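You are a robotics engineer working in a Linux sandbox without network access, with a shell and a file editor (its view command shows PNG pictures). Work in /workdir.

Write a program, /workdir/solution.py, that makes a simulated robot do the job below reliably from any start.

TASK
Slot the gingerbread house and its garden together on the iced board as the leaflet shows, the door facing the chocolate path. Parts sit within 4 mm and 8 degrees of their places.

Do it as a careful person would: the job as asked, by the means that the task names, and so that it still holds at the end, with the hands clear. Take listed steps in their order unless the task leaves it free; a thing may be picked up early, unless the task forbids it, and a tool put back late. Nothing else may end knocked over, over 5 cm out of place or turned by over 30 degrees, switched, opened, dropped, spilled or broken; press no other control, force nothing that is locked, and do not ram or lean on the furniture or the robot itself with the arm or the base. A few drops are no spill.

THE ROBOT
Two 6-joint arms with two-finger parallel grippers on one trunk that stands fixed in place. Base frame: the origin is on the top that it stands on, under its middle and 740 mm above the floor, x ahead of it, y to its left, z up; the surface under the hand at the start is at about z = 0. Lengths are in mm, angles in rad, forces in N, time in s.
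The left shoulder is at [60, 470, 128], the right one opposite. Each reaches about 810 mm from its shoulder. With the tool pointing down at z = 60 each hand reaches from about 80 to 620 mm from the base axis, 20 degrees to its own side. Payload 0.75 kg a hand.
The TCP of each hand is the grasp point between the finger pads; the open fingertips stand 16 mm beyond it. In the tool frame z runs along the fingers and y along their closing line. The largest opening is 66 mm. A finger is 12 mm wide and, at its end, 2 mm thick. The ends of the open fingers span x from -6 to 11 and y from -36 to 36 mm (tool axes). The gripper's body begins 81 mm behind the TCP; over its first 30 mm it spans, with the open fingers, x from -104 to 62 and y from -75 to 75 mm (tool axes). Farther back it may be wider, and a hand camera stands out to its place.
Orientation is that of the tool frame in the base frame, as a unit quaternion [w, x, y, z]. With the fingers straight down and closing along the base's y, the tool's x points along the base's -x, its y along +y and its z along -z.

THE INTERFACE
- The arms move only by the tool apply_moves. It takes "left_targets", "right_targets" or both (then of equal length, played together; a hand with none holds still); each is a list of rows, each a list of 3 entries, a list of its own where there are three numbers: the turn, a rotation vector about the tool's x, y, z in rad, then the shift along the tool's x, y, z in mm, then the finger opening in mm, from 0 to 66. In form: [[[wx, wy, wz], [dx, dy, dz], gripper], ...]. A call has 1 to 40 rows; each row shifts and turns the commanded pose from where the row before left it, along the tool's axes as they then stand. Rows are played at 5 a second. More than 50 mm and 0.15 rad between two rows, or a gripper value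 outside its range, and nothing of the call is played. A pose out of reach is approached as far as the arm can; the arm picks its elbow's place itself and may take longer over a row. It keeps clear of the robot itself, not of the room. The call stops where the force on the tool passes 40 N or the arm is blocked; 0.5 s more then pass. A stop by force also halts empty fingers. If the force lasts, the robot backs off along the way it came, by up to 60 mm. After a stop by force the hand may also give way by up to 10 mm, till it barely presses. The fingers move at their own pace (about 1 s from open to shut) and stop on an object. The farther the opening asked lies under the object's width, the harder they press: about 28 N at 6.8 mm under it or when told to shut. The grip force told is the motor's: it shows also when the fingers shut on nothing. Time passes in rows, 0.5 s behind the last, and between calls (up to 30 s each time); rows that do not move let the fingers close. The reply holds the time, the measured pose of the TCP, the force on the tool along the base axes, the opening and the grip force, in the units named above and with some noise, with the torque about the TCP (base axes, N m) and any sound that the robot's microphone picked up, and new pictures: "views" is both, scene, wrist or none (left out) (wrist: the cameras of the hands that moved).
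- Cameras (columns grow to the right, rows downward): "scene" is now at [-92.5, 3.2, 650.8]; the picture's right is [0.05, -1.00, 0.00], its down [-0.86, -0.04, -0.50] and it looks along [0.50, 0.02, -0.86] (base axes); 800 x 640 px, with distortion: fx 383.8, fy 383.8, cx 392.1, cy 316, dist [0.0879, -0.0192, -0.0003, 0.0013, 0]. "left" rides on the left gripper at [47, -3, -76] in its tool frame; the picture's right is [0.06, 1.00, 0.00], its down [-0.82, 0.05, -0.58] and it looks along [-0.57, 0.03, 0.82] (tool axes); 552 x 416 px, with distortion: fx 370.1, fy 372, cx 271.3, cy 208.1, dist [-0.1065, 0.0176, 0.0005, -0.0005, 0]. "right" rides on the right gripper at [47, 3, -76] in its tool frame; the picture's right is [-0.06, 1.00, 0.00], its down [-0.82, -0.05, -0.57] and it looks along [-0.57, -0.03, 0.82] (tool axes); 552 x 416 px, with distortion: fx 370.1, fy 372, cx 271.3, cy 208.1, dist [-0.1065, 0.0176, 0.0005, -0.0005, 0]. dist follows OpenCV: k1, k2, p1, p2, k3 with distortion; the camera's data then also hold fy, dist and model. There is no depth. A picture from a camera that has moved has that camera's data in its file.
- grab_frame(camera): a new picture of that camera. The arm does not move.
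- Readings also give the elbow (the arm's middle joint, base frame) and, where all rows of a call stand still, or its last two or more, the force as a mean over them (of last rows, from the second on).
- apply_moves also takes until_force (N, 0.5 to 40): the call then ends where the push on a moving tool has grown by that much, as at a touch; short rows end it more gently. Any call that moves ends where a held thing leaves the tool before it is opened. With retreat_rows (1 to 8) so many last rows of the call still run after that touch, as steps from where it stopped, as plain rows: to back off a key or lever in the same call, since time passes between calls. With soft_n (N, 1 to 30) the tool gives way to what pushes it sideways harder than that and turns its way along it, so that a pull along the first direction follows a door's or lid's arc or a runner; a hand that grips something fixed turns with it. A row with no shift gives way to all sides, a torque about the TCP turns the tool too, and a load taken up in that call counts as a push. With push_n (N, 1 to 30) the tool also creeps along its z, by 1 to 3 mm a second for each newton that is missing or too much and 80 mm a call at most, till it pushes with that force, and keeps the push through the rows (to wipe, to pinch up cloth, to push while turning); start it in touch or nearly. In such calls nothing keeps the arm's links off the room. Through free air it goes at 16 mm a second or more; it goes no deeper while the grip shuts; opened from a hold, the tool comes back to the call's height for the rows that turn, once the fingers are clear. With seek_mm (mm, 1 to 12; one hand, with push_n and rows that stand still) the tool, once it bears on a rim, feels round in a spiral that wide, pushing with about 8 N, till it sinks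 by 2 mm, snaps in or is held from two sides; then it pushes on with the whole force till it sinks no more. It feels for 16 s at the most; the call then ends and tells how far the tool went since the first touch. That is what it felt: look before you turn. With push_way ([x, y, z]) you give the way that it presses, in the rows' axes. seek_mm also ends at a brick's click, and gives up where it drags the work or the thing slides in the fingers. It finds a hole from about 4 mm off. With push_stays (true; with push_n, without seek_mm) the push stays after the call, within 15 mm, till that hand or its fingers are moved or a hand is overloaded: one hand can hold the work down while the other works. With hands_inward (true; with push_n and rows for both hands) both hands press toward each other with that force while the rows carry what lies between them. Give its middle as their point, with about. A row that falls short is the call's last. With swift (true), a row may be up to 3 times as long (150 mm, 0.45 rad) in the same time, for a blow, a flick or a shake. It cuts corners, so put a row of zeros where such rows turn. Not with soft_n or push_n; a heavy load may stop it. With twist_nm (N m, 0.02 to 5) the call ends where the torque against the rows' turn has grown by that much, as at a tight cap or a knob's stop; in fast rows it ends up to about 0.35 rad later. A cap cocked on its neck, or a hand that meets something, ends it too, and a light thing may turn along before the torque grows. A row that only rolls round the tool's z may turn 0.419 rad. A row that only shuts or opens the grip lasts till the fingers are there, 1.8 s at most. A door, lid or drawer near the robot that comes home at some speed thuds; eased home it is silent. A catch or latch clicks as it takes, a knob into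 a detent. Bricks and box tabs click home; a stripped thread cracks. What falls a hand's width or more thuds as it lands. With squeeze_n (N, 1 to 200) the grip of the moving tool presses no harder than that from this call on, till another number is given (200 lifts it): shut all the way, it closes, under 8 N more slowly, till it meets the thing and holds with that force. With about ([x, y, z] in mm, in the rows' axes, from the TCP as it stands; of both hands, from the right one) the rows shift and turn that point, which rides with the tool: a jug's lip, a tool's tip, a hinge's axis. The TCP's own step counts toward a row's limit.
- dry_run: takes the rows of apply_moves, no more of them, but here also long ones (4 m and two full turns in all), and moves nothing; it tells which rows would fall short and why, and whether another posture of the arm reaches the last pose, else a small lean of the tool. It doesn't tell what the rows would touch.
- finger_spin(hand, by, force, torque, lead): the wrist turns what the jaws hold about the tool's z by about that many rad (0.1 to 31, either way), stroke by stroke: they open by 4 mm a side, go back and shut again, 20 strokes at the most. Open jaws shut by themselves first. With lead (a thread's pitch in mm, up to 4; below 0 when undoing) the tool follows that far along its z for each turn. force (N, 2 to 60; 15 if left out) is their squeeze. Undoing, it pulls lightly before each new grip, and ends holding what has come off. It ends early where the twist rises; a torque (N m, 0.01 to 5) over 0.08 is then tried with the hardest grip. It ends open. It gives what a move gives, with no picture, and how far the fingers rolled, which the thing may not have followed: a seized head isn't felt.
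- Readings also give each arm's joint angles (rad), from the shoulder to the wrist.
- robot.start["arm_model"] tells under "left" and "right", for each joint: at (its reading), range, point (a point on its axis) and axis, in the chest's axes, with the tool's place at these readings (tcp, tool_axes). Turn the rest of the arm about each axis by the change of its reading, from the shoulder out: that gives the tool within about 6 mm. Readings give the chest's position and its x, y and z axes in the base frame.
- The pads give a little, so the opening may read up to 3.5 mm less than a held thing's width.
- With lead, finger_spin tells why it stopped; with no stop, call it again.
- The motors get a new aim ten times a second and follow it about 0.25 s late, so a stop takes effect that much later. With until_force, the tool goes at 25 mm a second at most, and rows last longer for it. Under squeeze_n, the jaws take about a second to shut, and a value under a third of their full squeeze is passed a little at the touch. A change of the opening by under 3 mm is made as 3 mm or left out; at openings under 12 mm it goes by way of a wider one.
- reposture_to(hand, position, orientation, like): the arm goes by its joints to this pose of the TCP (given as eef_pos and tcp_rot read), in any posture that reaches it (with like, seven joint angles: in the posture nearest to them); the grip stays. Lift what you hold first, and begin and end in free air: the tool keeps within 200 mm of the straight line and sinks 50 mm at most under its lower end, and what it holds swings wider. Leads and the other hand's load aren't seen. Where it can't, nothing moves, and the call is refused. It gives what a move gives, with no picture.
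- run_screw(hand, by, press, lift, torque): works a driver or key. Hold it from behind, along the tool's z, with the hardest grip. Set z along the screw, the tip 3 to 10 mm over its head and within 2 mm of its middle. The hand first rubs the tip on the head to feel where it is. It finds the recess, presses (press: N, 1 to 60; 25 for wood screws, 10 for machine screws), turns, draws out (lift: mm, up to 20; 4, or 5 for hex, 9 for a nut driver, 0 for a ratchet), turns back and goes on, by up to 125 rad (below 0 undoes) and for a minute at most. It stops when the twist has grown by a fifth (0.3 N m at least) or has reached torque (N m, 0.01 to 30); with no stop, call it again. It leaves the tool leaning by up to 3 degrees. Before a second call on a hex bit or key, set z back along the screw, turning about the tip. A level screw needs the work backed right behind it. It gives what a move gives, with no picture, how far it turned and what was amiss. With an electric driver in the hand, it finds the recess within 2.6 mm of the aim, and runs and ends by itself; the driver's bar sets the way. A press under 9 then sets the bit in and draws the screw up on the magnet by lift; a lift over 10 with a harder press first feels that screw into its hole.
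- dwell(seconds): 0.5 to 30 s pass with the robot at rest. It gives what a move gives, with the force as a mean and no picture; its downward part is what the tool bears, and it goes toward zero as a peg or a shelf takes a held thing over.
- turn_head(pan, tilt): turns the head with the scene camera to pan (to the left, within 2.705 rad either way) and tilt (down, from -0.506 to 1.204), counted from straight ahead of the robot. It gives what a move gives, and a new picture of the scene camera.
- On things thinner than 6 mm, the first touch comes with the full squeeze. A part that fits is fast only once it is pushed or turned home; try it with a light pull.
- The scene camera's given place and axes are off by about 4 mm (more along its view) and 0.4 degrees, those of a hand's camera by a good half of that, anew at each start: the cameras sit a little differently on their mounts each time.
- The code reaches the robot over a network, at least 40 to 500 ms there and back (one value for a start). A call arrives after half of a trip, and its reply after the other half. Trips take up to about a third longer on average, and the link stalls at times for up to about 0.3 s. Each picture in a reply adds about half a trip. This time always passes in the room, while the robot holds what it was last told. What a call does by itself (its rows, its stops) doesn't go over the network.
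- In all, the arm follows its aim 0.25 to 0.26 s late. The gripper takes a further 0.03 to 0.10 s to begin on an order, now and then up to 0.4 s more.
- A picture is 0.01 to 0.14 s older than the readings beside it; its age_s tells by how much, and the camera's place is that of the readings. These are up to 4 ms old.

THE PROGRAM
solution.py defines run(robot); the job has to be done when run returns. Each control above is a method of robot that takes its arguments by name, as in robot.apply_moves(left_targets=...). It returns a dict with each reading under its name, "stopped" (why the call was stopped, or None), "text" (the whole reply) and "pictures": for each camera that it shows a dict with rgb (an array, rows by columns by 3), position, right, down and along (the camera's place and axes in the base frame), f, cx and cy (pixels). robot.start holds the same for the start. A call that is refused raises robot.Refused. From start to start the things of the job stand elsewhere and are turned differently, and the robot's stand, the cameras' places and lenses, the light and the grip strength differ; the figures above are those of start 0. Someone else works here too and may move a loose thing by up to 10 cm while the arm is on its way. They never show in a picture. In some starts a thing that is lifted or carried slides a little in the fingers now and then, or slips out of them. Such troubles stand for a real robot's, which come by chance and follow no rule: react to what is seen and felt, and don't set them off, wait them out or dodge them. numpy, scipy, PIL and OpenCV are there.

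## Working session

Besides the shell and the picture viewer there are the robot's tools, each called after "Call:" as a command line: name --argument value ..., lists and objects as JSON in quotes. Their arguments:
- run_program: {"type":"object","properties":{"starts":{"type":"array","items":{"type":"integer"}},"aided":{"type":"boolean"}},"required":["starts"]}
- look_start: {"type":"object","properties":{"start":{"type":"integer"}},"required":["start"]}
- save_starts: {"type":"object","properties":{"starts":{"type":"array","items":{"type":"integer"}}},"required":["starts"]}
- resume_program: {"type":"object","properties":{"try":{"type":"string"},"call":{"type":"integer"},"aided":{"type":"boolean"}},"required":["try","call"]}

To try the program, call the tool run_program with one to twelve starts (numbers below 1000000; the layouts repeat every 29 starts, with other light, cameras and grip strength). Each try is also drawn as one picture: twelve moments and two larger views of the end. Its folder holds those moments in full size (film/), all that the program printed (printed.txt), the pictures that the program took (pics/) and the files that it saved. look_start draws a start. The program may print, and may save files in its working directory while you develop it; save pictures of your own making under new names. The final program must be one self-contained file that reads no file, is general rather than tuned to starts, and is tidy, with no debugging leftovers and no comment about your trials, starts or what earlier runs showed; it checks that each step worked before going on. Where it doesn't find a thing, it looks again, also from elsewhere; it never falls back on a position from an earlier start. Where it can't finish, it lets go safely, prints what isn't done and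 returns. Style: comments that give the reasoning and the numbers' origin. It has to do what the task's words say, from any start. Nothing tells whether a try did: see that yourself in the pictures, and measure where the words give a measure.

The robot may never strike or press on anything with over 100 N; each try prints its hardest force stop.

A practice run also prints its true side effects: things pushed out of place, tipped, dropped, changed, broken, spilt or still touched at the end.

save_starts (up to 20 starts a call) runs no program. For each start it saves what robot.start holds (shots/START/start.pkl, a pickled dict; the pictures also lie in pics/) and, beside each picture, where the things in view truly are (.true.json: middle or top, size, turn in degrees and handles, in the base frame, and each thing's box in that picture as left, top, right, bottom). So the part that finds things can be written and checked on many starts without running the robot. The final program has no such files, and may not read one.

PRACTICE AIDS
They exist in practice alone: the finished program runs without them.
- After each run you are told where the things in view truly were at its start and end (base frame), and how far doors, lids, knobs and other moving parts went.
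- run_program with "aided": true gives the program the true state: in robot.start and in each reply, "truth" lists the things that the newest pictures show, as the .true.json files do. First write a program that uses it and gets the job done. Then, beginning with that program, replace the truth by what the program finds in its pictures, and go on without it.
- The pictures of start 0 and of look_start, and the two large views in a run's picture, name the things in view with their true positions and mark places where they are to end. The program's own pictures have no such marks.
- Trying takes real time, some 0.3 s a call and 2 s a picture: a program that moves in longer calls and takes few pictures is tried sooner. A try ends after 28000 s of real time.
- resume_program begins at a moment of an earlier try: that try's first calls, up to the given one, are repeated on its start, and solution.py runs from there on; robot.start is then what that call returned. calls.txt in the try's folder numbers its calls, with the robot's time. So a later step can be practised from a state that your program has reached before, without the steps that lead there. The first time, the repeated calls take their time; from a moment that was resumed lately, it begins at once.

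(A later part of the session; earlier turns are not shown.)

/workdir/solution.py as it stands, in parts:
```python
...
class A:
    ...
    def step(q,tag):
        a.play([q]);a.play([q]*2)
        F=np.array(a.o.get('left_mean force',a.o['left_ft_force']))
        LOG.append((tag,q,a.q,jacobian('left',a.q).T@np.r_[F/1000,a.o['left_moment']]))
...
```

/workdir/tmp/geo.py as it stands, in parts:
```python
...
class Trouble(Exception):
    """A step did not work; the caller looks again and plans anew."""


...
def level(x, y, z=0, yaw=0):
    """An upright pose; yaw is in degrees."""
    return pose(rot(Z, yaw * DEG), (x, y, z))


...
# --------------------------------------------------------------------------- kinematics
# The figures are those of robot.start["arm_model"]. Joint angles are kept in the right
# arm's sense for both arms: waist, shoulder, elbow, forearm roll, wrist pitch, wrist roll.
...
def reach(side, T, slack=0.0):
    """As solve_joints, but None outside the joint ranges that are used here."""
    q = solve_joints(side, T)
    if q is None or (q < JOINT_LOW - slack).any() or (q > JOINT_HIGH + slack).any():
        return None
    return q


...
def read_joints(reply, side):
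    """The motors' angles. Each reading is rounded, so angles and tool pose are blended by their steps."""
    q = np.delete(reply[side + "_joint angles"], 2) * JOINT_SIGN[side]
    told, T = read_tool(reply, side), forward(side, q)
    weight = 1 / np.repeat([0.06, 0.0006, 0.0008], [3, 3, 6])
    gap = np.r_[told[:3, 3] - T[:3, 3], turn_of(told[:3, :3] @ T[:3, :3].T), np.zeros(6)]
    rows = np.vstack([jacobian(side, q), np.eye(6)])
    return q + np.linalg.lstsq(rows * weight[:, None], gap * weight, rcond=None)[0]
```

```bash
cd /workdir; cat dev/cam.py dev/xc.py; cat dev/ba0.py | head -150
```

```text
import numpy as np,cv2
from scipy.spatial.transform import Rotation as Rot
def T_(R=np.eye(3),p=(0,0,0)):
    T=np.eye(4);T[:3,:3]=R;T[:3,3]=p;return T
def inv(T): return T_(T[:3,:3].T,-T[:3,:3].T@T[:3,3])
def ap(T,P): return P@T[:3,:3].T+T[:3,3]
def ex(v): return T_(Rot.from_rotvec(v[3:]).as_matrix(),v[:3])
def lg(T): return np.r_[T[:3,3],Rot.from_matrix(T[:3,:3]).as_rotvec()]
def camT(p):
    R=np.array([p['right'],p['down'],p['along']]).T
    u,_,vt=np.linalg.svd(R);return T_(u@vt,p['position'])
def proj(p,Pc):
    x=Pc[...,0]/Pc[...,2];y=Pc[...,1]/Pc[...,2];k1,k2,p1,p2,k3=p['dist'];r=x*x+y*y
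    d=1+r*(k1+r*(k2+r*k3))
    return np.stack([p['f']*(x*d+2*p1*x*y+p2*(r+2*x*x))+p['cx'],p['fy']*(y*d+p1*(r+2*y*y)+2*p2*x*y)+p['cy']],-1)
def ray(p,uv):
    K=np.array([[p['f'],0,p['cx']],[0,p['fy'],p['cy']],[0,0,1]])
    xy=cv2.undistortPointsIter(np.array(uv,float).reshape(-1,1,2),K,np.array(p['dist']),None,None,(3,50,1e-9)).reshape(-1,2)
    return np.c_[xy,np.ones(len(xy))]
def rectify(p,Tc,Tplane,x0,x1,y0,y1,s=4):
    "picture of plane z=0 of Tplane, x to the right, y up"
    X,Y=np.meshgrid(np.arange(x0,x1,1/s),np.arange(y1,y0,-1/s))
    Pc=ap(inv(Tc)@Tplane,np.stack([X,Y,0*X],-1));uv=proj(p,Pc).astype(np.float32)
    uv[(Pc[...,2]<5)|(np.hypot(Pc[...,0],Pc[...,1])>1.5*Pc[...,2])]=-10
    return cv2.remap(p['rgb'],uv[...,0],uv[...,1],cv2.INTER_CUBIC)
"exploration helpers: calibration on the board, friction-aware servo"
from an1 import *
def qest(o,s):
    q=q6(o,s);p,R,J=fk(s,q,True)
    e=np.r_[(o[s+'_eef_pos']-p)/0.06,Rot.from_matrix(q2R(o[s+'_tcp_rot'])@R.T).as_rotvec()/0.0006,np.zeros(6)]
    return q+np.linalg.lstsq(np.vstack([J[:3]/0.06,J[3:]/0.0006,np.eye(6)/0.0008]),e,rcond=None)[0]
def FK(s,q): p,R=fk(s,q);return T_(R,p)
def IK(s,T): return ik(s,T[:3,3],T[:3,:3])
def calibrate(obs,B0):
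    "obs: (side,q,X,T board in camera)"
    def f(x):
        B=B0@ex(np.r_[x[24:26],0,0,0,x[26]/1000]);r=[]
        for s,q,X,T in obs:
            k=0 if s=='left' else 12
            Tc=FK(s,q+x[k:k+6]/1000)@ex(x[k+6:k+12]*[1,1,1,.001,.001,.001])@X
            d=inv(B)@Tc@T;c=ap(inv(T),np.array([0,0,180.]))
            r.append(np.r_[ap(d,c)-c,lg(d)[3:]*200]/0.25)
        return np.r_[np.ravel(r),x/np.r_[np.tile([20,15,15,45,45,45,2,2,2,4,4,4],2),5,5,30]]
    s=least_squares(f,np.zeros(27));x=s.x
    print('calib',x.round(1),s.fun[:-27].std())
    return x,B0@ex(np.r_[x[24:26],0,0,0,x[26]/1000])
class CArm(Arm):
    def __init__(s,robot,side):
        super().__init__(robot,side);s.off=np.zeros(6);s.o=robot.start
        s.X=inv(T_(s.R,s.p))@camT(robot.start['pictures'][side])
    def play(s,*a,**k):
        o=super().play(*a,**k);s.o=o;s.q=qest(o,s.side)
        if o['stopped']: s.p,s.R=s.pm,s.Rm
        LOG[-1].update(T=s.T(),Tc=s.T()@s.X)
        return o
    def T(s): return FK(s.side,s.q+s.off)
    def to(s,T,**k):
        q=IK(s.side,T)
        return s.go(*fk(s.side,q-s.off),**k)
    def servo(s,T,n=4,**k):
        qd=IK(s.side,T)-s.off
        for i in range(n):
            e=qd-s.q;u=ik(s.side,s.p,s.R)-s.q
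            d=lg(inv(T)@s.T())
            if np.linalg.norm(d[:2])<0.7 and abs(d[2])<1.5 and np.linalg.norm(d[3:])<0.01: break
            up=np.array([3,12,2,3,5,3])*.001;dn=-np.array([3,16,5,3,4,3])*.001
            u=np.where(e>0.0015,np.maximum(u,up),np.where(e<-0.0015,np.minimum(u,dn),u))
            s.play([fk(s.side,qd+u)]*2,tag='servo')
        print('servo',i,lg(inv(T)@s.T()).round(3))
def truth(o):
    t=o['truth'];return t['things'] if isinstance(t,dict) else t
def setup(robot):
    LOG.append(dict(tag='start',o=robot.start,side=None))
    b=[t for t in truth(robot.start) if t['name'].startswith('iced')][0];B=T_(Rz(b['yaw']),[*b['centre'][:2],0])
    A={s:CArm(robot,s) for s in('left','right')}
    home={'left':[300,380,260],'right':[300,-400,260]}
    for s in A: A[s].go(home[s],DOWN)
    obs=[]
    for s,sg in (('left',1),('right',-1)):
        a=A[s];a.go([290,sg*160,200],DOWN);os_=[]
        for yaw,tilt,az,dist in ((-20,0,0,230),(-140,0,0,230),(-80,25,-60,250),(40,28,-110,220),(40,30,-30,200)):
            R=Rz(az*sg)@Ry(-tilt)@Rz(-az*sg)@Rz(yaw*sg)@DOWN
            o=a.look([b['centre'][0]-30,b['centre'][1]+(sg*40-10),26],R,dist,tag='cal')
            if o: os_.append((o,a.q))
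        fing=fingmask([o['pictures'][s] for o,q in os_])
        for o,q in os_:
            p=o['pictures'][s];c=camT(p);best=None
            for y in (-4,-2,0,2,4):
                T,n,e=fitcam(p,inv(T_(np.eye(3),c[:3,3])@T_(Rz(y))@T_(c[:3,:3]))@B,P,N,fing,(30,20,12,6,3,2))
                if best is None or n/(e+0.2)>best[1]/(best[2]+0.2): best=T,n,e
            print(s,best[1:])
            if best[1]>80 and best[2]<0.35: obs.append((s,q,a.X,best[0]))
        a.go([290,sg*160,200],DOWN);a.go(home[s],DOWN)
    x,B=calibrate(obs,B)
    for s,k in (('left',0),('right',12)):
        A[s].off=x[k:k+6]/1000;A[s].X=ex(x[k+6:k+12]*[1,1,1,.001,.001,.001])@A[s].X
    print('board',B[:3,3],np.degrees(lg(B)[5]))
    return A['left'],A['right'],B
def viewT(a,target,R,dist,ang=22):
    ray=np.array([-np.sin(np.radians(ang)),0,np.cos(np.radians(ang))])
    return T_(R,np.array(target)-R@(np.array([47,0,-76])+dist*ray))
import sys;sys.path.insert(0,'/workdir/dev')
from xl import *
from cam import *
from scipy.optimize import least_squares
from scipy.ndimage import map_coordinates
def rect(cx,cy,w,h,n1,n2,z=26):
    P=[];N=[]
    for t in np.linspace(-1,1,n1+2)[1:-1]:
        for s in(-1,1): P.append([cx+t*w/2,cy+s*h/2,z]);N.append([0,s,0])
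    for t in np.linspace(-1,1,n2+2)[1:-1]:
        for s in(-1,1): P.append([cx+s*w/2,cy+t*h/2,z]);N.append([s,0,0])
    return P,N
def circ(cx,cy,r,n,z=26):
    a=np.arange(n)*2*np.pi/n
    return [[cx+r*np.cos(t),cy+r*np.sin(t),z] for t in a],[[np.cos(t),np.sin(t),0] for t in a]
m0=np.array([45,34,12.5,128, 115,58,29,12.5, 113,-46,29,12.5, 102,-101,57,12.5, 36,-76,5.5, 7,26.5, 1.5,-26,3,-46,-1,-66,3,-86,1,-106.])
def model(m):
    P=[];N=[]
    def add(a): P.extend(a[0]);N.extend(a[1])
    for s in(-1,1):
        add(rect(s*m[0],m[1],m[2],m[3],3,16));add(rect(s*m[4],m[5],m[6],m[7],5,3));add(rect(s*m[8],m[9],m[10],m[11],5,3));add(rect(s*m[12],m[13],m[14],m[15],9,3));add(circ(s*m[16],m[17],m[18],12))
    for i in range(5): add(circ(m[21+2*i],m[22+2*i],m[19],12,m[20]))
    return np.array(P,float),np.array(N,float)
def search(g,uv,n,r,fing):
    t=np.arange(-r-2,r+2.01,0.5);tg=n[:,::-1]*[1,-1]
    prof=0
    for k in(-1,0,1):
        S=uv[:,None]+t[None,:,None]*n[:,None]+k*tg[:,None]
        prof=prof+map_coordinates(g,[S[...,1],S[...,0]],order=1,mode='nearest')/3
    d=prof[:,4:]-prof[:,:-4];t=t[2:-2]
    i=np.clip((d*np.exp(-0.5*(t/r)**2)).argmax(1),1,len(t)-2);a=np.arange(len(d))
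    for _ in range(2): i=np.clip(i+np.sign(d[a,i+1]-d[a,i-1]).astype(int)*(np.maximum(d[a,i+1],d[a,i-1])>d[a,i]),1,len(t)-2)
    y0,y1,y2=d[a,i-1],d[a,i],d[a,i+1]
    off=t[i]+0.5*np.clip(0.5*(y0-y2)/np.minimum(y0-2*y1+y2,-1e-6),-1,1)
    good=(y1>25)&(uv[:,0]>4)&(uv[:,0]<g.shape[1]-5)&(uv[:,1]>4)&(uv[:,1]<g.shape[0]-5)
    good&=map_coordinates(fing,[uv[:,1],uv[:,0]],order=0,mode='nearest')==0
    return uv+off[:,None]*n,good
def fingmask(pics):
    mx=np.max([p['rgb'].max(2) for p in pics],0)
    return cv2.dilate((mx<85).astype(np.uint8),np.ones((13,13),np.uint8))
def assoc(p,T,P,N,r,fing):
    Pc=ap(T,P);uv=proj(p,Pc);tg=np.cross(N,[0,0,1.]);e=proj(p,ap(T,P+0.1*tg))-uv;o=proj(p,ap(T,P+0.1*N))-uv
    n=e[:,::-1]*[1,-1];n/=np.linalg.norm(n,axis=1)[:,None];n*=np.sign((n*o).sum(1))[:,None]
    tgt,good=search(p['rgb'][...,2].astype(np.float32),uv,n,r,fing)
    good&=(Pc[:,2]>20)&(np.hypot(Pc[:,0],Pc[:,1])<1.3*Pc[:,2])
    return tgt,n,good
def fitcam(p,T,P,N,fing,rs=(20,12,6,3,2)):
    for r in rs:
        tgt,n,g=assoc(p,T,P,N,r,fing)
        f=lambda v:np.r_[((proj(p,ap(ex(v)@T,P[g]))-tgt[g])*n[g]).sum(1),v[:3]/10*(r>3),v[3:]/0.03*(r>3)]
        s=least_squares(f,np.zeros(6),loss='cauchy',f_scale=r/5,x_scale=[1,1,1,.01,.01,.01]);T=ex(s.x)@T
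    return T,g.sum(),np.median(np.abs(s.fun))
if __name__=='__main__':
    L=pickle.load(open('runs/006_start21/log.pkl','rb'))
    B=T_(Rz(-89),[314,43,0])
    pics=[l['o']['pictures']['left'] for l in L if l['tag']=='board']
    fing=fingmask([l['o']['pictures']['left'] for l in L if l['tag'] in('board','rack')])
    P,N=model(m0)
    Ts=[]
    for p in pics:
        c=camT(p);c=T_(np.eye(3),c[:3,3])@T_(Rz(3))@T_(c[:3,:3])
        T,n,e=fitcam(p,inv(c)@B,P,N,fing);Ts.append(T);print(n,round(e,2),(lg(B@inv(T)@inv(camT(p)))[3:]*57.3).round(2),((B@inv(T))[:3,3]-p['position']).round(1))
    m=m0.copy()
    for it in range(4):
        P,N=model(m);A=[assoc(p,T,P,N,3,fing) for p,T in zip(pics,Ts)]
        def f(x):
            mm=m+x[:len(m)];P,N=model(mm);r=[[(mm[0]-45)*100]]
            for i,(p,T,(tgt,n,g)) in enumerate(zip(pics,Ts,A)):
                r.append(((proj(p,ap(ex(x[len(m)+6*i:][:6]*[1,1,1,.01,.01,.01])@T,P[g]))-tgt[g])*n[g]).sum(1))
            return np.concatenate(r+[x*0.01])
        s=least_squares(f,np.zeros(len(m)+6*len(pics)),loss='cauchy',f_scale=0.4,max_nfev=15)
        m=m+s.x[:len(m)];Ts=[ex(s.x[len(m)+6*i:][:6]*[1,1,1,.01,.01,.01])@T for i,T in enumerate(Ts)]
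        print(m.round(2),np.median(np.abs(s.fun)))
    for p,T in zip(pics,Ts): print((lg(B@inv(T)@inv(camT(p)))[3:]*57.3).round(2),((B@inv(T))[:3,3]-p['position']).round(1))
    pickle.dump((m,Ts),open('tmp/board_ba.pkl','wb'))
    ims=[rectify(pics[i],inv(Ts[i]),T_(p=(0,0,26)),-160,160,-130,130,3) for i in (0,1,2,3)]
    cv2.imwrite('tmp/m.png',np.vstack([np.hstack(ims[:2]),np.hstack(ims[2:])])[...,::-1])
```

View /workdir/start0/pics/000_scene.png

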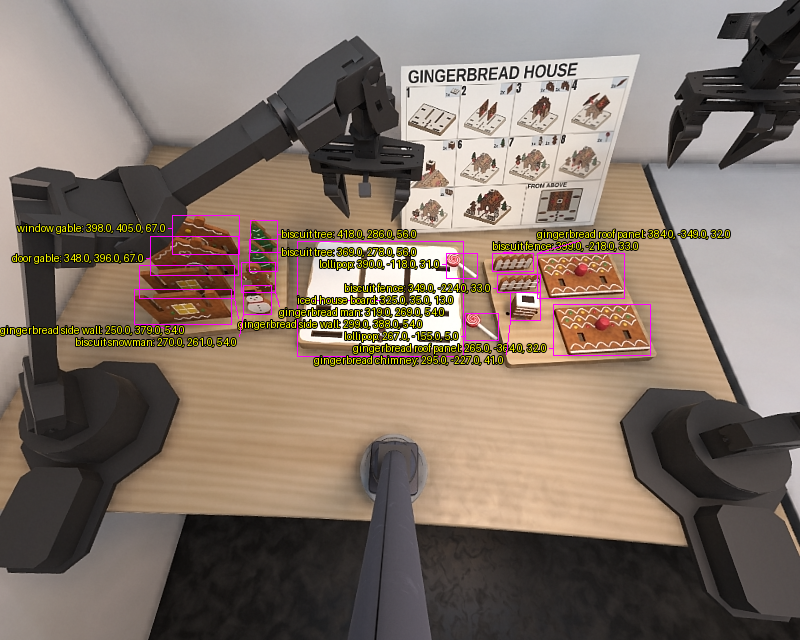

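```bash
cd /workdir; cat dev/xl.py | head -70; python3 -c "
import pickle,sys
sys.path.insert(0,'dev')
for r in ['010_start21','011_start21','012_start21','012_start7','012_start15','007_start13']:
    L=pickle.load(open(f'runs/{r}/log.pkl','rb'))
    print(r,[(i,l['tag'],list(l['o'].get('pictures',{}))) for i,l in enumerate(L) if l['o'].get('pictures')])
" | sed "s/'//g; s/\[left\]/L/g; s/\[right\]/R/g; s/, / /g"; python3 -c "
import json;d=json.load(open('/workdir/shots/0/pics/000_scene.true.json'));print(json.dumps(d)[:1500])"
```

```text
import numpy as np, os, sys, pickle, time
from scipy.spatial.transform import Rotation as Rot
from kin import *
np.set_printoptions(suppress=True,linewidth=200)
def q2R(q): return Rot.from_quat([q[1],q[2],q[3],q[0]]).as_matrix()
DOWN=np.diag([-1.,1,-1])
def Rz(d): return Rot.from_euler('z',d,degrees=True).as_matrix()
def Ry(d): return Rot.from_euler('y',d,degrees=True).as_matrix()
def Rx(d): return Rot.from_euler('x',d,degrees=True).as_matrix()
LOG=[]
def save(): pickle.dump(LOG,open('log.pkl','wb'))
class Arm:
    def __init__(s,robot,side):
        s.r=robot;s.side=side
        s.p=np.array(robot.start[side+'_eef_pos']);s.R=q2R(robot.start[side+'_tcp_rot']);s.g=66
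    def play(s,poses,views='none',tag='',**k):
        rows=[]
        for p,R in poses:
            rows.append([Rot.from_matrix(s.R.T@R).as_rotvec().tolist(),(s.R.T@(p-s.p)).tolist(),s.g]);s.p,s.R=p,R
        while len(rows)>40:
            s.r.apply_moves(**{s.side+'_targets':rows[:38]});rows=rows[38:]
        o=s.r.apply_moves(**{s.side+'_targets':rows},views=views,**k)
        pm=np.array(o[s.side+'_eef_pos']);Rm=q2R(o[s.side+'_tcp_rot']);s.pm=pm;s.Rm=Rm
        print(len(LOG),tag,s.side,'t',o['t'],'cmd',p.round(1),'err',(pm-p).round(1),np.degrees(Rot.from_matrix(Rm@R.T).as_rotvec()).round(1),o['stopped'],o[s.side+'_ft_force'],o[s.side+'_finger_gap'])
        LOG.append(dict(side=s.side,p=p,R=R,o=o,tag=tag))
        return o
    def go(s,p,R,g=None,step=30,still=1,joint=True,**k):
        if g is not None:s.g=g
        p=np.array(p,float)
        if not ok(s.side,p,R): print('UNREACHABLE',k.get('tag'),p,ik(s.side,p,R)); return None
        q0=ik(s.side,s.p,s.R);q1=ik(s.side,p,R)
        n=int(max(1,np.ceil(np.linalg.norm(p-s.p)/step)))
        while True:
            if joint: P=[fk(s.side,q0+(q1-q0)*i/n) for i in range(n+1)]
            else:
                w=Rot.from_matrix(s.R.T@R).as_rotvec()
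                P=[(s.p+(p-s.p)*i/n,s.R@Rot.from_rotvec(w*i/n).as_matrix()) for i in range(n+1)]
            if all(np.linalg.norm(a[0]-b[0])<=step*1.2 and Rot.from_matrix(a[1].T@b[1]).magnitude()<0.14 for a,b in zip(P,P[1:])): break
            n+=1
        return s.play(P[1:]+[P[-1]]*still,**k)
    def look(s,target,R,dist,tag='',ang=22):
        "put target on a ray in the upper middle of the picture, dist from the camera"
        ray=np.array([-np.sin(np.radians(ang)),0,np.cos(np.radians(ang))])
        pt=np.array([47,0,-76])+dist*ray
        return s.go(np.array(target)-R@pt,R,views='wrist',tag=tag)
010_start21 [(0 start [scene right left]) (4 cal L) (5 cal L) (6 cal L) (7 cal L) (8 cal L) (12 cal R) (13 cal R) (14 cal R) (15 cal R) (16 cal R) (20 self L) (21 grip R) (22 self L) (23 grip R) (24 self L) (25 grip R) (26 self L) (27 grip R) (28 self L) (29 grip R) (30 self L) (31 grip R) (32 self L) (33 grip R) (34 self L) (35 grip R) (44 grasp_wall L) (48 held_wall L) (49 face_wall R) (70 grasp_door L) (74 held_door L) (75 face_door R) (93 grasp_tree L) (97 held_tree L) (98 face_tree R) (118 grasp_window L) (122 held_window L) (123 face_window R) (142 grasp_man L) (146 held_man L) (147 face_man R) (165 grasp_snowman L) (169 held_snowman L) (170 face_snowman R)]
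011_start21 [(0 start [scene right left]) (4 cal L) (5 cal L) (6 cal L) (7 cal L) (8 cal L) (12 cal R) (13 cal R) (14 cal R) (15 cal R) (16 cal R) (29 grasp_biscuit tree L) (33 held_tree L) (34 face_tree R) (35 face_tree R) (55 grasp_biscuit snowman L) (59 held_snowman L) (60 face_snowman R) (61 face_snowman R) (79 grasp_gingerbread man L) (83 held_man L) (84 face_man R) (85 face_man R) (108 grasp_biscuit fence R) (112 held_fence R) (113 face_fence L) (114 face_fence L) (127 grasp_lollipop R) (131 held_lollipop R) (132 face_lollipop L) (133 face_lollipop L) (151 grasp_gingerbread chimney R) (155 held_chimney R) (156 face_chimney L) (157 face_chimney L) (180 grasp_gingerbread roof panel R) (184 held_panel R) (185 face_panel L) (186 face_panel L)]
012_start21 [(0 start [scene right left]) (4 cal L) (5 cal L) (6 cal L) (7 cal L) (8 cal L) (12 cal R) (13 cal R) (14 cal R) (15 cal R) (16 cal R) (19 scene [scene]) (20 panel R) (21 panel R) (22 panel R) (23 panel R) (24 panel R) (25 lollipop R) (26 lollipop R) (27 lollipop R) (28 lollipop R) (29 lollipop R) (30 lollipop R) (31 chimney R) (32 chimney R) (33 chimney R) (34 tray R) (35 tray R) (37 rack L) (38 rack L) (39 rack L) (40 rack L) (41 rack L) (42 rack L)]
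012_start7 [(0 start [scene right left]) (4 cal L) (5 cal L) (6 cal L) (7 cal L) (8 cal L) (12 cal R) (13 cal R) (14 cal R) (15 cal R) (16 cal R) (19 scene [scene]) (20 panel R) (21 panel R) (22 panel R) (23 panel R) (24 panel R) (25 lollipop R) (26 lollipop R) (27 lollipop R) (28 lollipop R) (29 lollipop R) (30 lollipop R) (31 chimney R) (32 chimney R) (33 chimney R) (34 tray R) (35 tray R) (37 rack L) (38 rack L) (39 rack L) (40 rack L) (41 rack L) (42 rack L)]
012_start15 [(0 start [scene right left]) (4 cal L) (5 cal L) (6 cal L) (7 cal L) (8 cal L) (12 cal R) (13 cal R) (14 cal R) (15 cal R) (16 cal R) (19 scene [scene]) (20 panel R) (21 panel R) (22 panel R) (23 panel R) (24 panel R) (25 lollipop R) (26 lollipop R) (27 lollipop R) (28 lollipop R) (29 lollipop R) (30 lollipop R) (31 chimney R) (32 chimney R) (33 chimney R) (34 tray R) (35 tray R) (37 rack L) (38 rack L) (39 rack L) (40 rack L) (41 rack L) (42 rack L)]
007_start13 [(0 start [scene right left]) (4 rand L) (5 small L) (6 down L) (7 rand L) (8 small L) (9 down L) (10 rand L) (11 small L) (12 down L) (13 rand L) (14 small L) (15 down L) (16 rand L) (17 small L) (18 down L) (19 rand L) (20 small L) (21 down L) (22 rand L) (23 small L) (24 down L) (25 rand L) (26 small L) (27 down L) (28 rand L) (29 small L) (30 down L) (31 rand L) (32 small L) (33 down L) (34 rand L) (35 small L) (36 down L) (37 rand L) (38 small L) (39 down L) (40 rand L) (41 small L) (42 down L) (43 rand L) (44 small L) (45 down L) (46 step0 L) (47 step0 L) (48 step0 L) (49 step0 L) (50 step0 L) (51 step0 L) (52 step0 L) (53 step0 L) (54 step0 L) (55 step0 L) (56 step0 L) (57 step0 L) (58 step0 L) (59 step0 L) (60 step0 L) (61 step1 L) (62 step1 L) (63 step1 L) (64 step1 L) (65 step1 L) (66 step1 L) (67 step1 L) (68 step1 L) (69 step1 L)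 (70 step1 L) (71 step1 L) (72 step1 L) (73 step1 L) (74 step1 L) (75 step2 L) (76 step2 L) (77 step2 L) (78 step2 L) (79 step2 L) (80 step2 L) (81 step2 L) (82 step2 L) (83 step2 L) (84 step2 L) (85 step2 L) (86 step2 L) (87 step2 L) (88 step2 L) (89 step3 L) (90 step3 L) (91 step3 L) (92 step3 L) (93 step3 L) (94 step3 L) (95 step3 L) (96 step3 L) (97 step3 L) (98 step3 L) (99 step3 L) (100 step3 L) (101 step3 L) (102 step3 L) (103 step4 L) (104 step4 L) (105 step4 L) (106 step4 L) (107 step4 L) (108 step4 L) (109 step4 L) (110 step4 L) (111 step4 L) (112 step4 L) (113 step4 L) (114 step4 L) (115 step4 L) (116 step4 L) (117 step5 L) (118 step5 L) (119 step5 L) (120 step5 L) (121 step5 L) (122 step5 L) (123 step5 L) (124 step5 L) (125 step5 L) (126 step5 L) (127 step5 L) (128 step5 L) (129 step5 L) (130 step5 L) (138 rand R) (139 small R) (140 down R) (141 rand R) (142 down R) (143 rand R) (144 small R) (145 down R) (146 rand R) (147 small R) (148 down R) (149 rand R) (150 small R) (151 down R) (152 rand R) (153 small R) (154 down R) (155 rand R) (156 small R) (157 down R) (158 rand R) (159 small R) (160 down R) (161 rand R) (162 small R) (163 down R) (164 rand R) (165 small R) (166 down R) (167 rand R) (168 small R) (169 down R) (170 rand R) (171 small R) (172 down R) (173 rand R) (174 small R) (175 down R) (176 rand R) (177 small R) (178 down R)]
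{"time_s": 0.0, "things": [{"name": "iced house board", "centre": [325.0, 35.0, 13.0], "size": [300.0, 240.0, 26.0], "yaw": -90.0, "tilt": 0, "foot_top_z": [0.0, 26.0], "box": [297, 241, 463, 356]}, {"name": "gingerbread side wall", "centre": [299.0, 388.0, 54.0], "size": [124.0, 8.0, 92.0], "yaw": -80.0, "tilt": 0, "foot_top_z": [8.0, 100.0], "box": [139, 265, 234, 298]}, {"name": "door gable", "centre": [348.0, 396.0, 67.0], "size": [130.0, 8.0, 117.0], "yaw": -80.0, "tilt": 0, "foot_top_z": [8.0, 125.0], "box": [150, 236, 238, 275]}, {"name": "gingerbread roof panel", "centre": [265.0, -364.0, 32.0], "size": [92.0, 140.0, 28.0], "yaw": 7.0, "tilt": 0, "foot_top_z": [18.0, 46.0], "box": [553, 304, 650, 355]}, {"name": "biscuit tree", "centre": [418.0, 286.0, 56.0], "size": [52.0, 8.0, 95.0], "yaw": -80.0, "tilt": 0, "foot_top_z": [8.0, 103.0], "box": [250, 220, 277, 252]}, {"name": "biscuit fence", "centre": [399.0, -218.0, 33.0], "size": [72.0, 8.0, 50.0], "yaw": -83.0, "tilt": 0, "foot_top_z": [8.0, 58.0], "box": [492, 253, 533, 271]}, {"name": "lollipop", "centre": [267.0, -155.0, 5.0], "size": [30.0, 9.0, 73.0], "yaw": 137.0, "tilt": 90, "foot_top_z": [0.0, 9.0], "box": [465, 313, 498, 340]}, {"name": "gingerbread side wall", "centre": [250.0, 379.0, 54.0], "size": [124.0, 8.0, 92.0], "yaw": -80.0, "tilt": 0, "foot_top_z": [8.0, 100.0], "box": [134, 289, 231, 324]}, {"name": "window gable", "centre": [398.0, 405.0, 67.0], "size": [130.0, 8.0, 117.0], "yaw": -80.0, "tilt
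```

```bash
cd /workdir; python3 -c "
import pickle,cv2,numpy as np
ims=[]
for n in [1,3,5,7,11,14,16,20,24,27,33,38]:
    s=pickle.load(open(f'shots/{n}/start.pkl','rb'))
    im=s['pictures']['scene']['rgb'][40:400,100:700].copy()
    im=cv2.resize(im,None,fx=.8,fy=.8,interpolation=cv2.INTER_AREA)
    cv2.putText(im,str(n),(5,20),0,.7,(255,255,0),2);ims.append(im)
cv2.imwrite('tmp/m.png',np.vstack([np.hstack(ims[i:i+3]) for i in range(0,12,3)])[...,::-1])"
```

```text
(no output)
```

View /workdir/tmp/m.png

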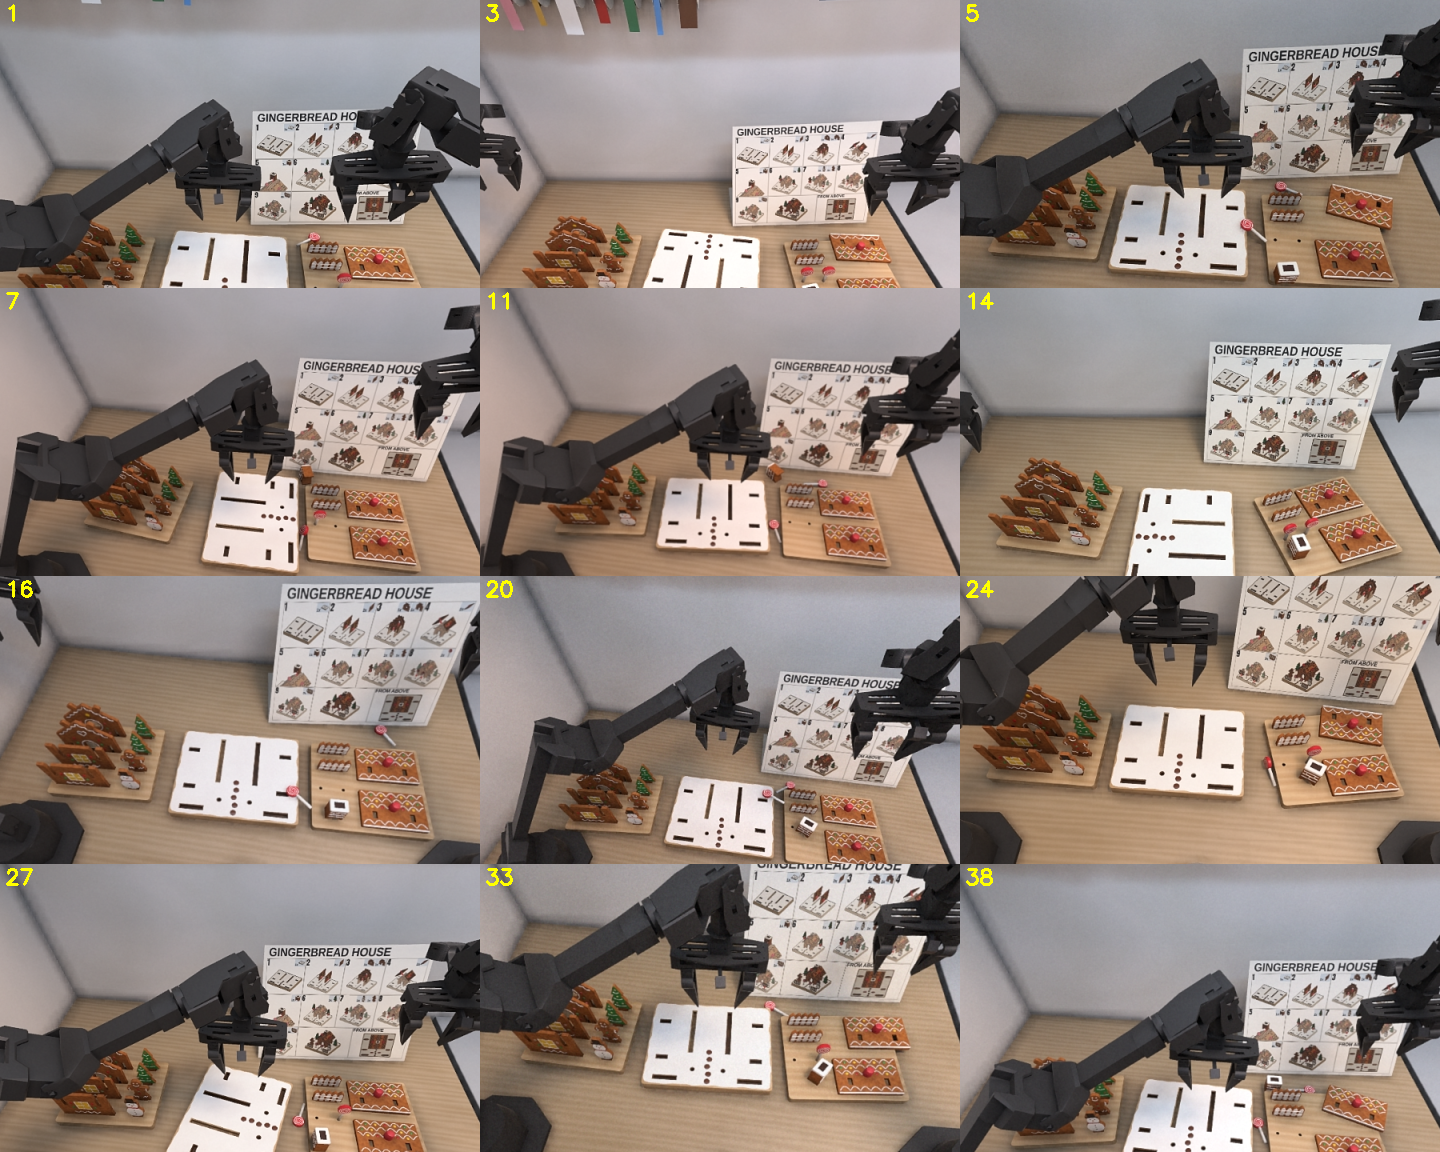

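```bash
cd /workdir; python3 -c "
import pickle,cv2,numpy as np
L=pickle.load(open('runs/012_start15/log.pkl','rb'));M=pickle.load(open('runs/011_start21/log.pkl','rb'))
g=lambda L,i:list(L[i]['o']['pictures'].values())[0]['rgb']
ims=[g(L,7),g(L,39),g(L,22),g(L,26),g(L,32),g(M,29),g(M,157),g(M,185),g(M,133)]
cv2.imwrite('tmp/m.png',np.vstack([np.hstack(ims[i:i+3]) for i in range(0,9,3)])[...,::-1])"
```

```text
(no output)
```

View /workdir/tmp/m.png

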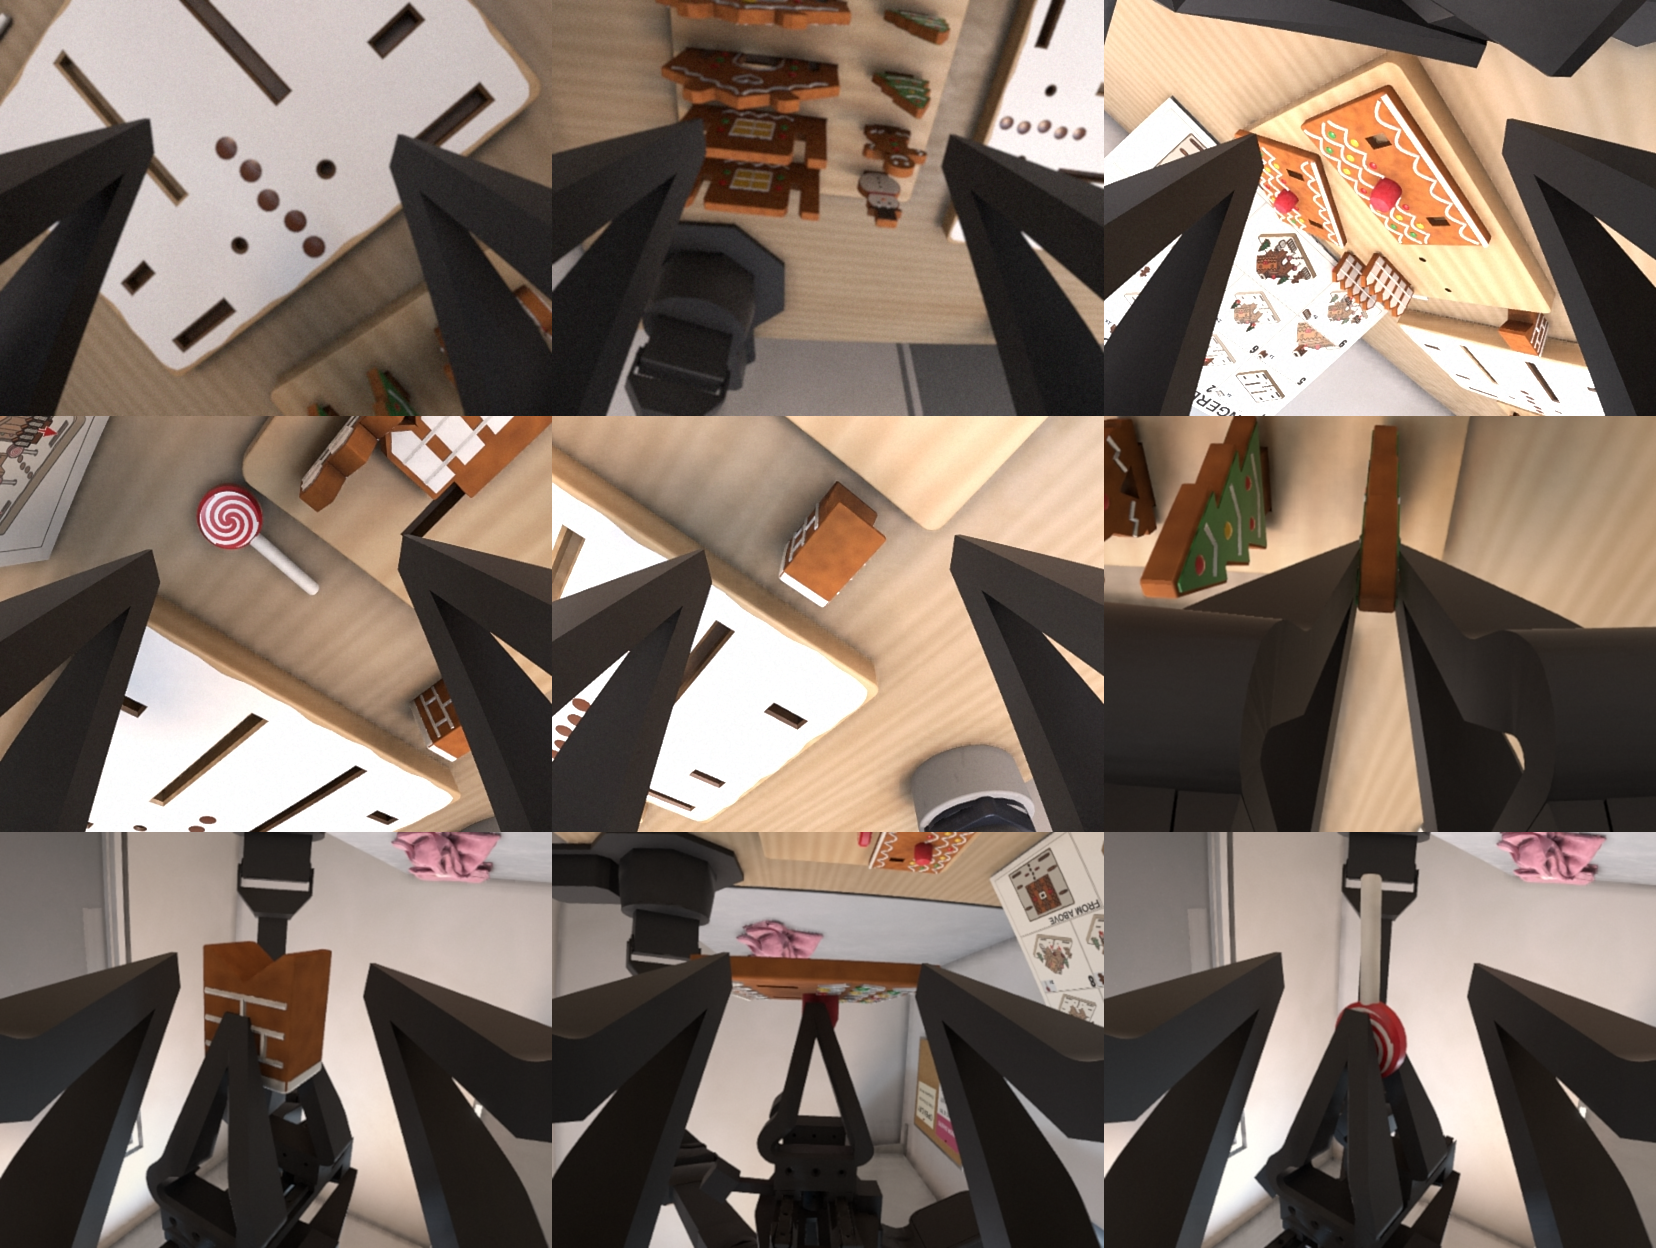

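```bash
cd /workdir; cat > src/10_geometry.py <<'EOF'
import itertools

import cv2
import numpy as np
from scipy.optimize import least_squares
from scipy.spatial.transform import Rotation

X, Y, Z = np.eye(3)
DEG = np.pi / 180


class Trouble(Exception):
    """A step did not work; the caller looks again and plans anew."""


# --------------------------------------------------------------------------- geometry
# Poses are 4 x 4 matrices. Most helpers also take whole stacks of them.

def rot(axis, angle=1.0):
    v = np.asarray(axis, float) * np.asarray(angle, float)[..., None]
    return Rotation.from_rotvec(v.reshape(-1, 3)).as_matrix().reshape(v.shape + (3,))


def pose(rotation=np.eye(3), position=(0, 0, 0)):
    T = np.zeros(np.broadcast_shapes(np.shape(rotation)[:-2], np.shape(position)[:-1]) + (4, 4))
    T[..., :3, :3], T[..., :3, 3], T[..., 3, 3] = rotation, position, 1
    return T


def shift(position):
    return pose(position=position)


def spin(axis, degrees):
    return pose(rot(axis, np.multiply(degrees, DEG)))


def level(x, y, z=0, yaw=0):
    """An upright pose; yaw is in degrees."""
    return shift((x, y, z)) @ spin(Z, yaw)


def twist(step):
    """The pose for a shift step[:3] and a rotation vector step[3:]."""
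    return pose(rot(step[..., 3:]), step[..., :3])


def inverse(T):
    R = np.swapaxes(T[..., :3, :3], -1, -2)
    return pose(R, -(R @ T[..., :3, 3:])[..., 0])


def apply(T, points):
    moved = np.atleast_2d(points) @ np.swapaxes(T[..., :3, :3], -1, -2) + T[..., None, :3, 3]
    return moved if np.ndim(points) > 1 else moved[..., 0, :]


def norm(v):
    return np.linalg.norm(v, axis=-1)


def unit(v):
    return v / (norm(v)[..., None] + 1e-12)


def turn_of(T):
    return Rotation.from_matrix(T[..., :3, :3]).as_rotvec()


def axes_from(z, x):
    """The orientation with its z along z and its x toward x."""
    z = unit(np.asarray(z, float))
    y = unit(np.cross(z, x))
    return np.stack(np.broadcast_arrays(np.cross(y, z), y, z), -1)


def grid(*ranges):
    return np.stack(np.meshgrid(*ranges, indexing="ij"), -1).reshape(-1, len(ranges)).astype(float)


# --------------------------------------------------------------------------- kinematics
# The figures are those of robot.start["arm_model"]. Joint angles are kept in the right
# arm's sense for both arms: waist, shoulder, elbow, forearm roll, wrist pitch, wrist roll.

SHOULDER = {"left": np.array([60., 470, 128]), "right": np.array([60., -470, 128])}
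JOINT_SIGN = {"left": np.array([-1, 1, 1, -1, 1, -1]), "right": np.ones(6)}
UPPER_ARM, FOREARM, HAND = np.array([59.55, 0, 300]), 300., 200.
# Well inside the joints' ranges, and away from a straight elbow (0.2), a straight wrist
# (0) and a hand folded onto its own base, where the robot's own solver would differ.
JOINT_LOW = np.array([-1.9, -0.8, 0.5, -2.85, 0.3, -2.9])
JOINT_HIGH = np.array([1.9, 1.1, 2.75, 2.85, 2.1, 2.9])


def links(side, q):
    """The frames of the upper arm, the forearm, the wrist and the tool, each with z along the link."""
    q = np.moveaxis(q, -1, 0)
    upper = pose(rot(Z, q[0]) @ rot(Y, q[1]), SHOULDER[side])
    fore = upper @ pose(rot(Y, q[2]) @ rot(Z, q[3]), UPPER_ARM)
    wrist = fore @ pose(rot(Y, q[4]), FOREARM * Z)
    return upper, fore, wrist, wrist @ pose(rot(Z, q[5]), HAND * Z)


def forward(side, q):
    return links(side, q)[3]


def jacobian(side, q):
    upper, fore, wrist, tool = links(side, q)
    axes = np.array([Z, upper[:3, 1], upper[:3, 1], fore[:3, 2], wrist[:3, 1], tool[:3, 2]])
    points = np.array([frame[:3, 3] for frame in (upper, upper, fore, wrist, wrist, wrist)])
    return np.vstack([np.cross(axes, tool[:3, 3] - points).T, axes.T])


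def solve_joints(side, T):
    """The elbow-up joint angles for a tool pose; for one that is too far the elbow comes out straight."""
    d = T[..., :3, 3] - HAND * T[..., :3, 2] - SHOULDER[side]
    upper, crook = norm(UPPER_ARM), np.arctan2(UPPER_ARM[0], UPPER_ARM[2])
    bend = np.arccos(np.clip((norm(d) ** 2 - upper ** 2 - FOREARM ** 2) / (2 * upper * FOREARM), -1, 1))
    waist, elbow = np.arctan2(d[..., 1], d[..., 0]), bend + crook
    shoulder = (np.arctan2(norm(d[..., :2]), d[..., 2]) - crook
                - np.arctan2(FOREARM * np.sin(bend), upper + FOREARM * np.cos(bend)))
    M = rot(Y, -shoulder - elbow) @ rot(Z, -waist) @ T[..., :3, :3]
    return np.stack([waist, shoulder, elbow, np.arctan2(M[..., 1, 2], M[..., 0, 2]),
                     np.arccos(np.clip(M[..., 2, 2], -1, 1)), np.arctan2(M[..., 2, 1], -M[..., 2, 0])], -1)


def joint_room(q):
    """How far the tightest joint is from its limit; below 0 out of reach."""
    return np.minimum(q - JOINT_LOW, JOINT_HIGH - q).min(-1)


def read_tool(reply, side):
    w, x, y, z = reply[side + "_tcp_rot"]
    return pose(Rotation.from_quat([x, y, z, w]).as_matrix(), reply[side + "_eef_pos"])


def read_joints(reply, side):
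    """The motors' angles. Each reading is rounded, so angles and tool pose are blended by their steps."""
    q = np.delete(reply[side + "_joint angles"], 2) * JOINT_SIGN[side]
    told, T = read_tool(reply, side), forward(side, q)
    weight = 1 / np.repeat([0.06, 0.0006, 0.0008], [3, 3, 6])
    gap = np.r_[told[:3, 3] - T[:3, 3], turn_of(told @ inverse(T)), np.zeros(6)]
    rows = np.vstack([jacobian(side, q), np.eye(6)])
    return q + np.linalg.lstsq(rows * weight[:, None], gap * weight, rcond=None)[0]


EOF
cat dev/faces.py; python3 - <<'EOF'
import sys,pickle;sys.path.insert(0,'dev')
exec(open('src/10_geometry.py').read())
s=pickle.load(open('shots/0/start.pkl','rb'))
for side in('left','right'):
    q=read_joints(s,side);print(q.round(3),(forward(side,q)-read_tool(s,side)).round(2)[:3,3],solve_joints(side,forward(side,np.array([q,q])))[1]-q)
    print([ (j['range']) for j in s['arm_model'][side]['joints']] if 'joints' in s['arm_model'][side] else s['arm_model'][side].keys())
EOF
```

```text
import sys;sys.path.insert(0,'/workdir/dev')
from xc import *
def grid(im,x0,x1,y0,y1,s,step=10):
    im=im[...,::-1].copy();o=im.copy()
    for x in range(int(np.ceil(x0/step))*step,int(x1)+1,step):
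        u=int(round((x-x0)*s));cv2.line(o,(u,0),(u,im.shape[0]),(255,255,0),1);cv2.putText(im,str(x),(u+1,10),0,0.35,(255,0,0),1);cv2.putText(o,str(x),(u+1,10),0,0.35,(255,0,0),1)
    for y in range(int(np.ceil(y0/step))*step,int(y1)+1,step):
        v=int(round((y1-y)*s));cv2.line(o,(0,v),(im.shape[1],v),(255,255,0),1);cv2.putText(im,str(y),(0,v-1),0,0.35,(255,0,0),1);cv2.putText(o,str(y),(0,v-1),0,0.35,(255,0,0),1)
    return cv2.addWeighted(im,0.7,o,0.3,0)
def plane(l,half):
    H=l['holder'];c=ap(inv(H),l['Tc'][:3,3]);sg=np.sign(c[1])
    # plane coords: X = tool x, Y = -tool z
    return H@T_(np.array([[1,0,0],[0,0,1.],[0,-1,0]]),[0,sg*half,0])
if __name__=='__main__':
    L=pickle.load(open('runs/011_start21/log.pkl','rb'))
    print([(l['tag'][6:],l['o'][l['side']+'_finger_force']) for l in L if l['tag'].startswith(('grasp','held'))])
    ims=[]
    for n,h in (('tree',4),('snowman',4),('man',4),('lollipop',4.5)):
        l=[l for l in L if l['tag']=='face_'+n][0];p=l['o']['pictures'][l['side']]
        ims.append(grid(rectify(p,l['Tc'],plane(l,h),-38,38,-95,25,5),-38,38,-95,25,5))
    cv2.imwrite('tmp/a.png',np.hstack(ims))
[-0.957  0.584  0.742  0.     1.831 -0.957] [ 0.01 -0.02  0.01] [ 0.00000000e+00 -8.88178420e-16  1.66533454e-15  6.40763484e-17
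 -8.88178420e-16 -2.22044605e-16]
dict_keys(['at', 'range', 'point', 'axis', 'slides', 'tcp', 'tool_axes'])
[ 0.161  0.013  1.413 -0.002  1.727  0.159] [ 0.   -0.01 -0.01] [-5.55111512e-17  1.52655666e-16 -2.22044605e-16 -4.77048956e-18
  0.00000000e+00 -5.55111512e-17]
dict_keys(['at', 'range', 'point', 'axis', 'slides', 'tcp', 'tool_axes'])
```

```bash
cd /workdir; python3 -c "
import pickle,cv2,numpy as np
L=pickle.load(open('runs/010_start21/log.pkl','rb'));M=pickle.load(open('runs/012_start21/log.pkl','rb'))
g=lambda L,i:list(L[i]['o']['pictures'].values())[0]['rgb']
s=pickle.load(open('shots/16/start.pkl','rb'))['pictures']['scene']['rgb']
z=cv2.resize(s[30:238,420:696],None,fx=2,fy=2,interpolation=cv2.INTER_CUBIC)
ims=[g(L,75),g(L,123),g(M,20),g(M,34),g(M,37),z]
cv2.imwrite('tmp/m.png',np.vstack([np.hstack(ims[i:i+3]) for i in range(0,6,3)])[...,::-1])"
```

```text
(no output)
```

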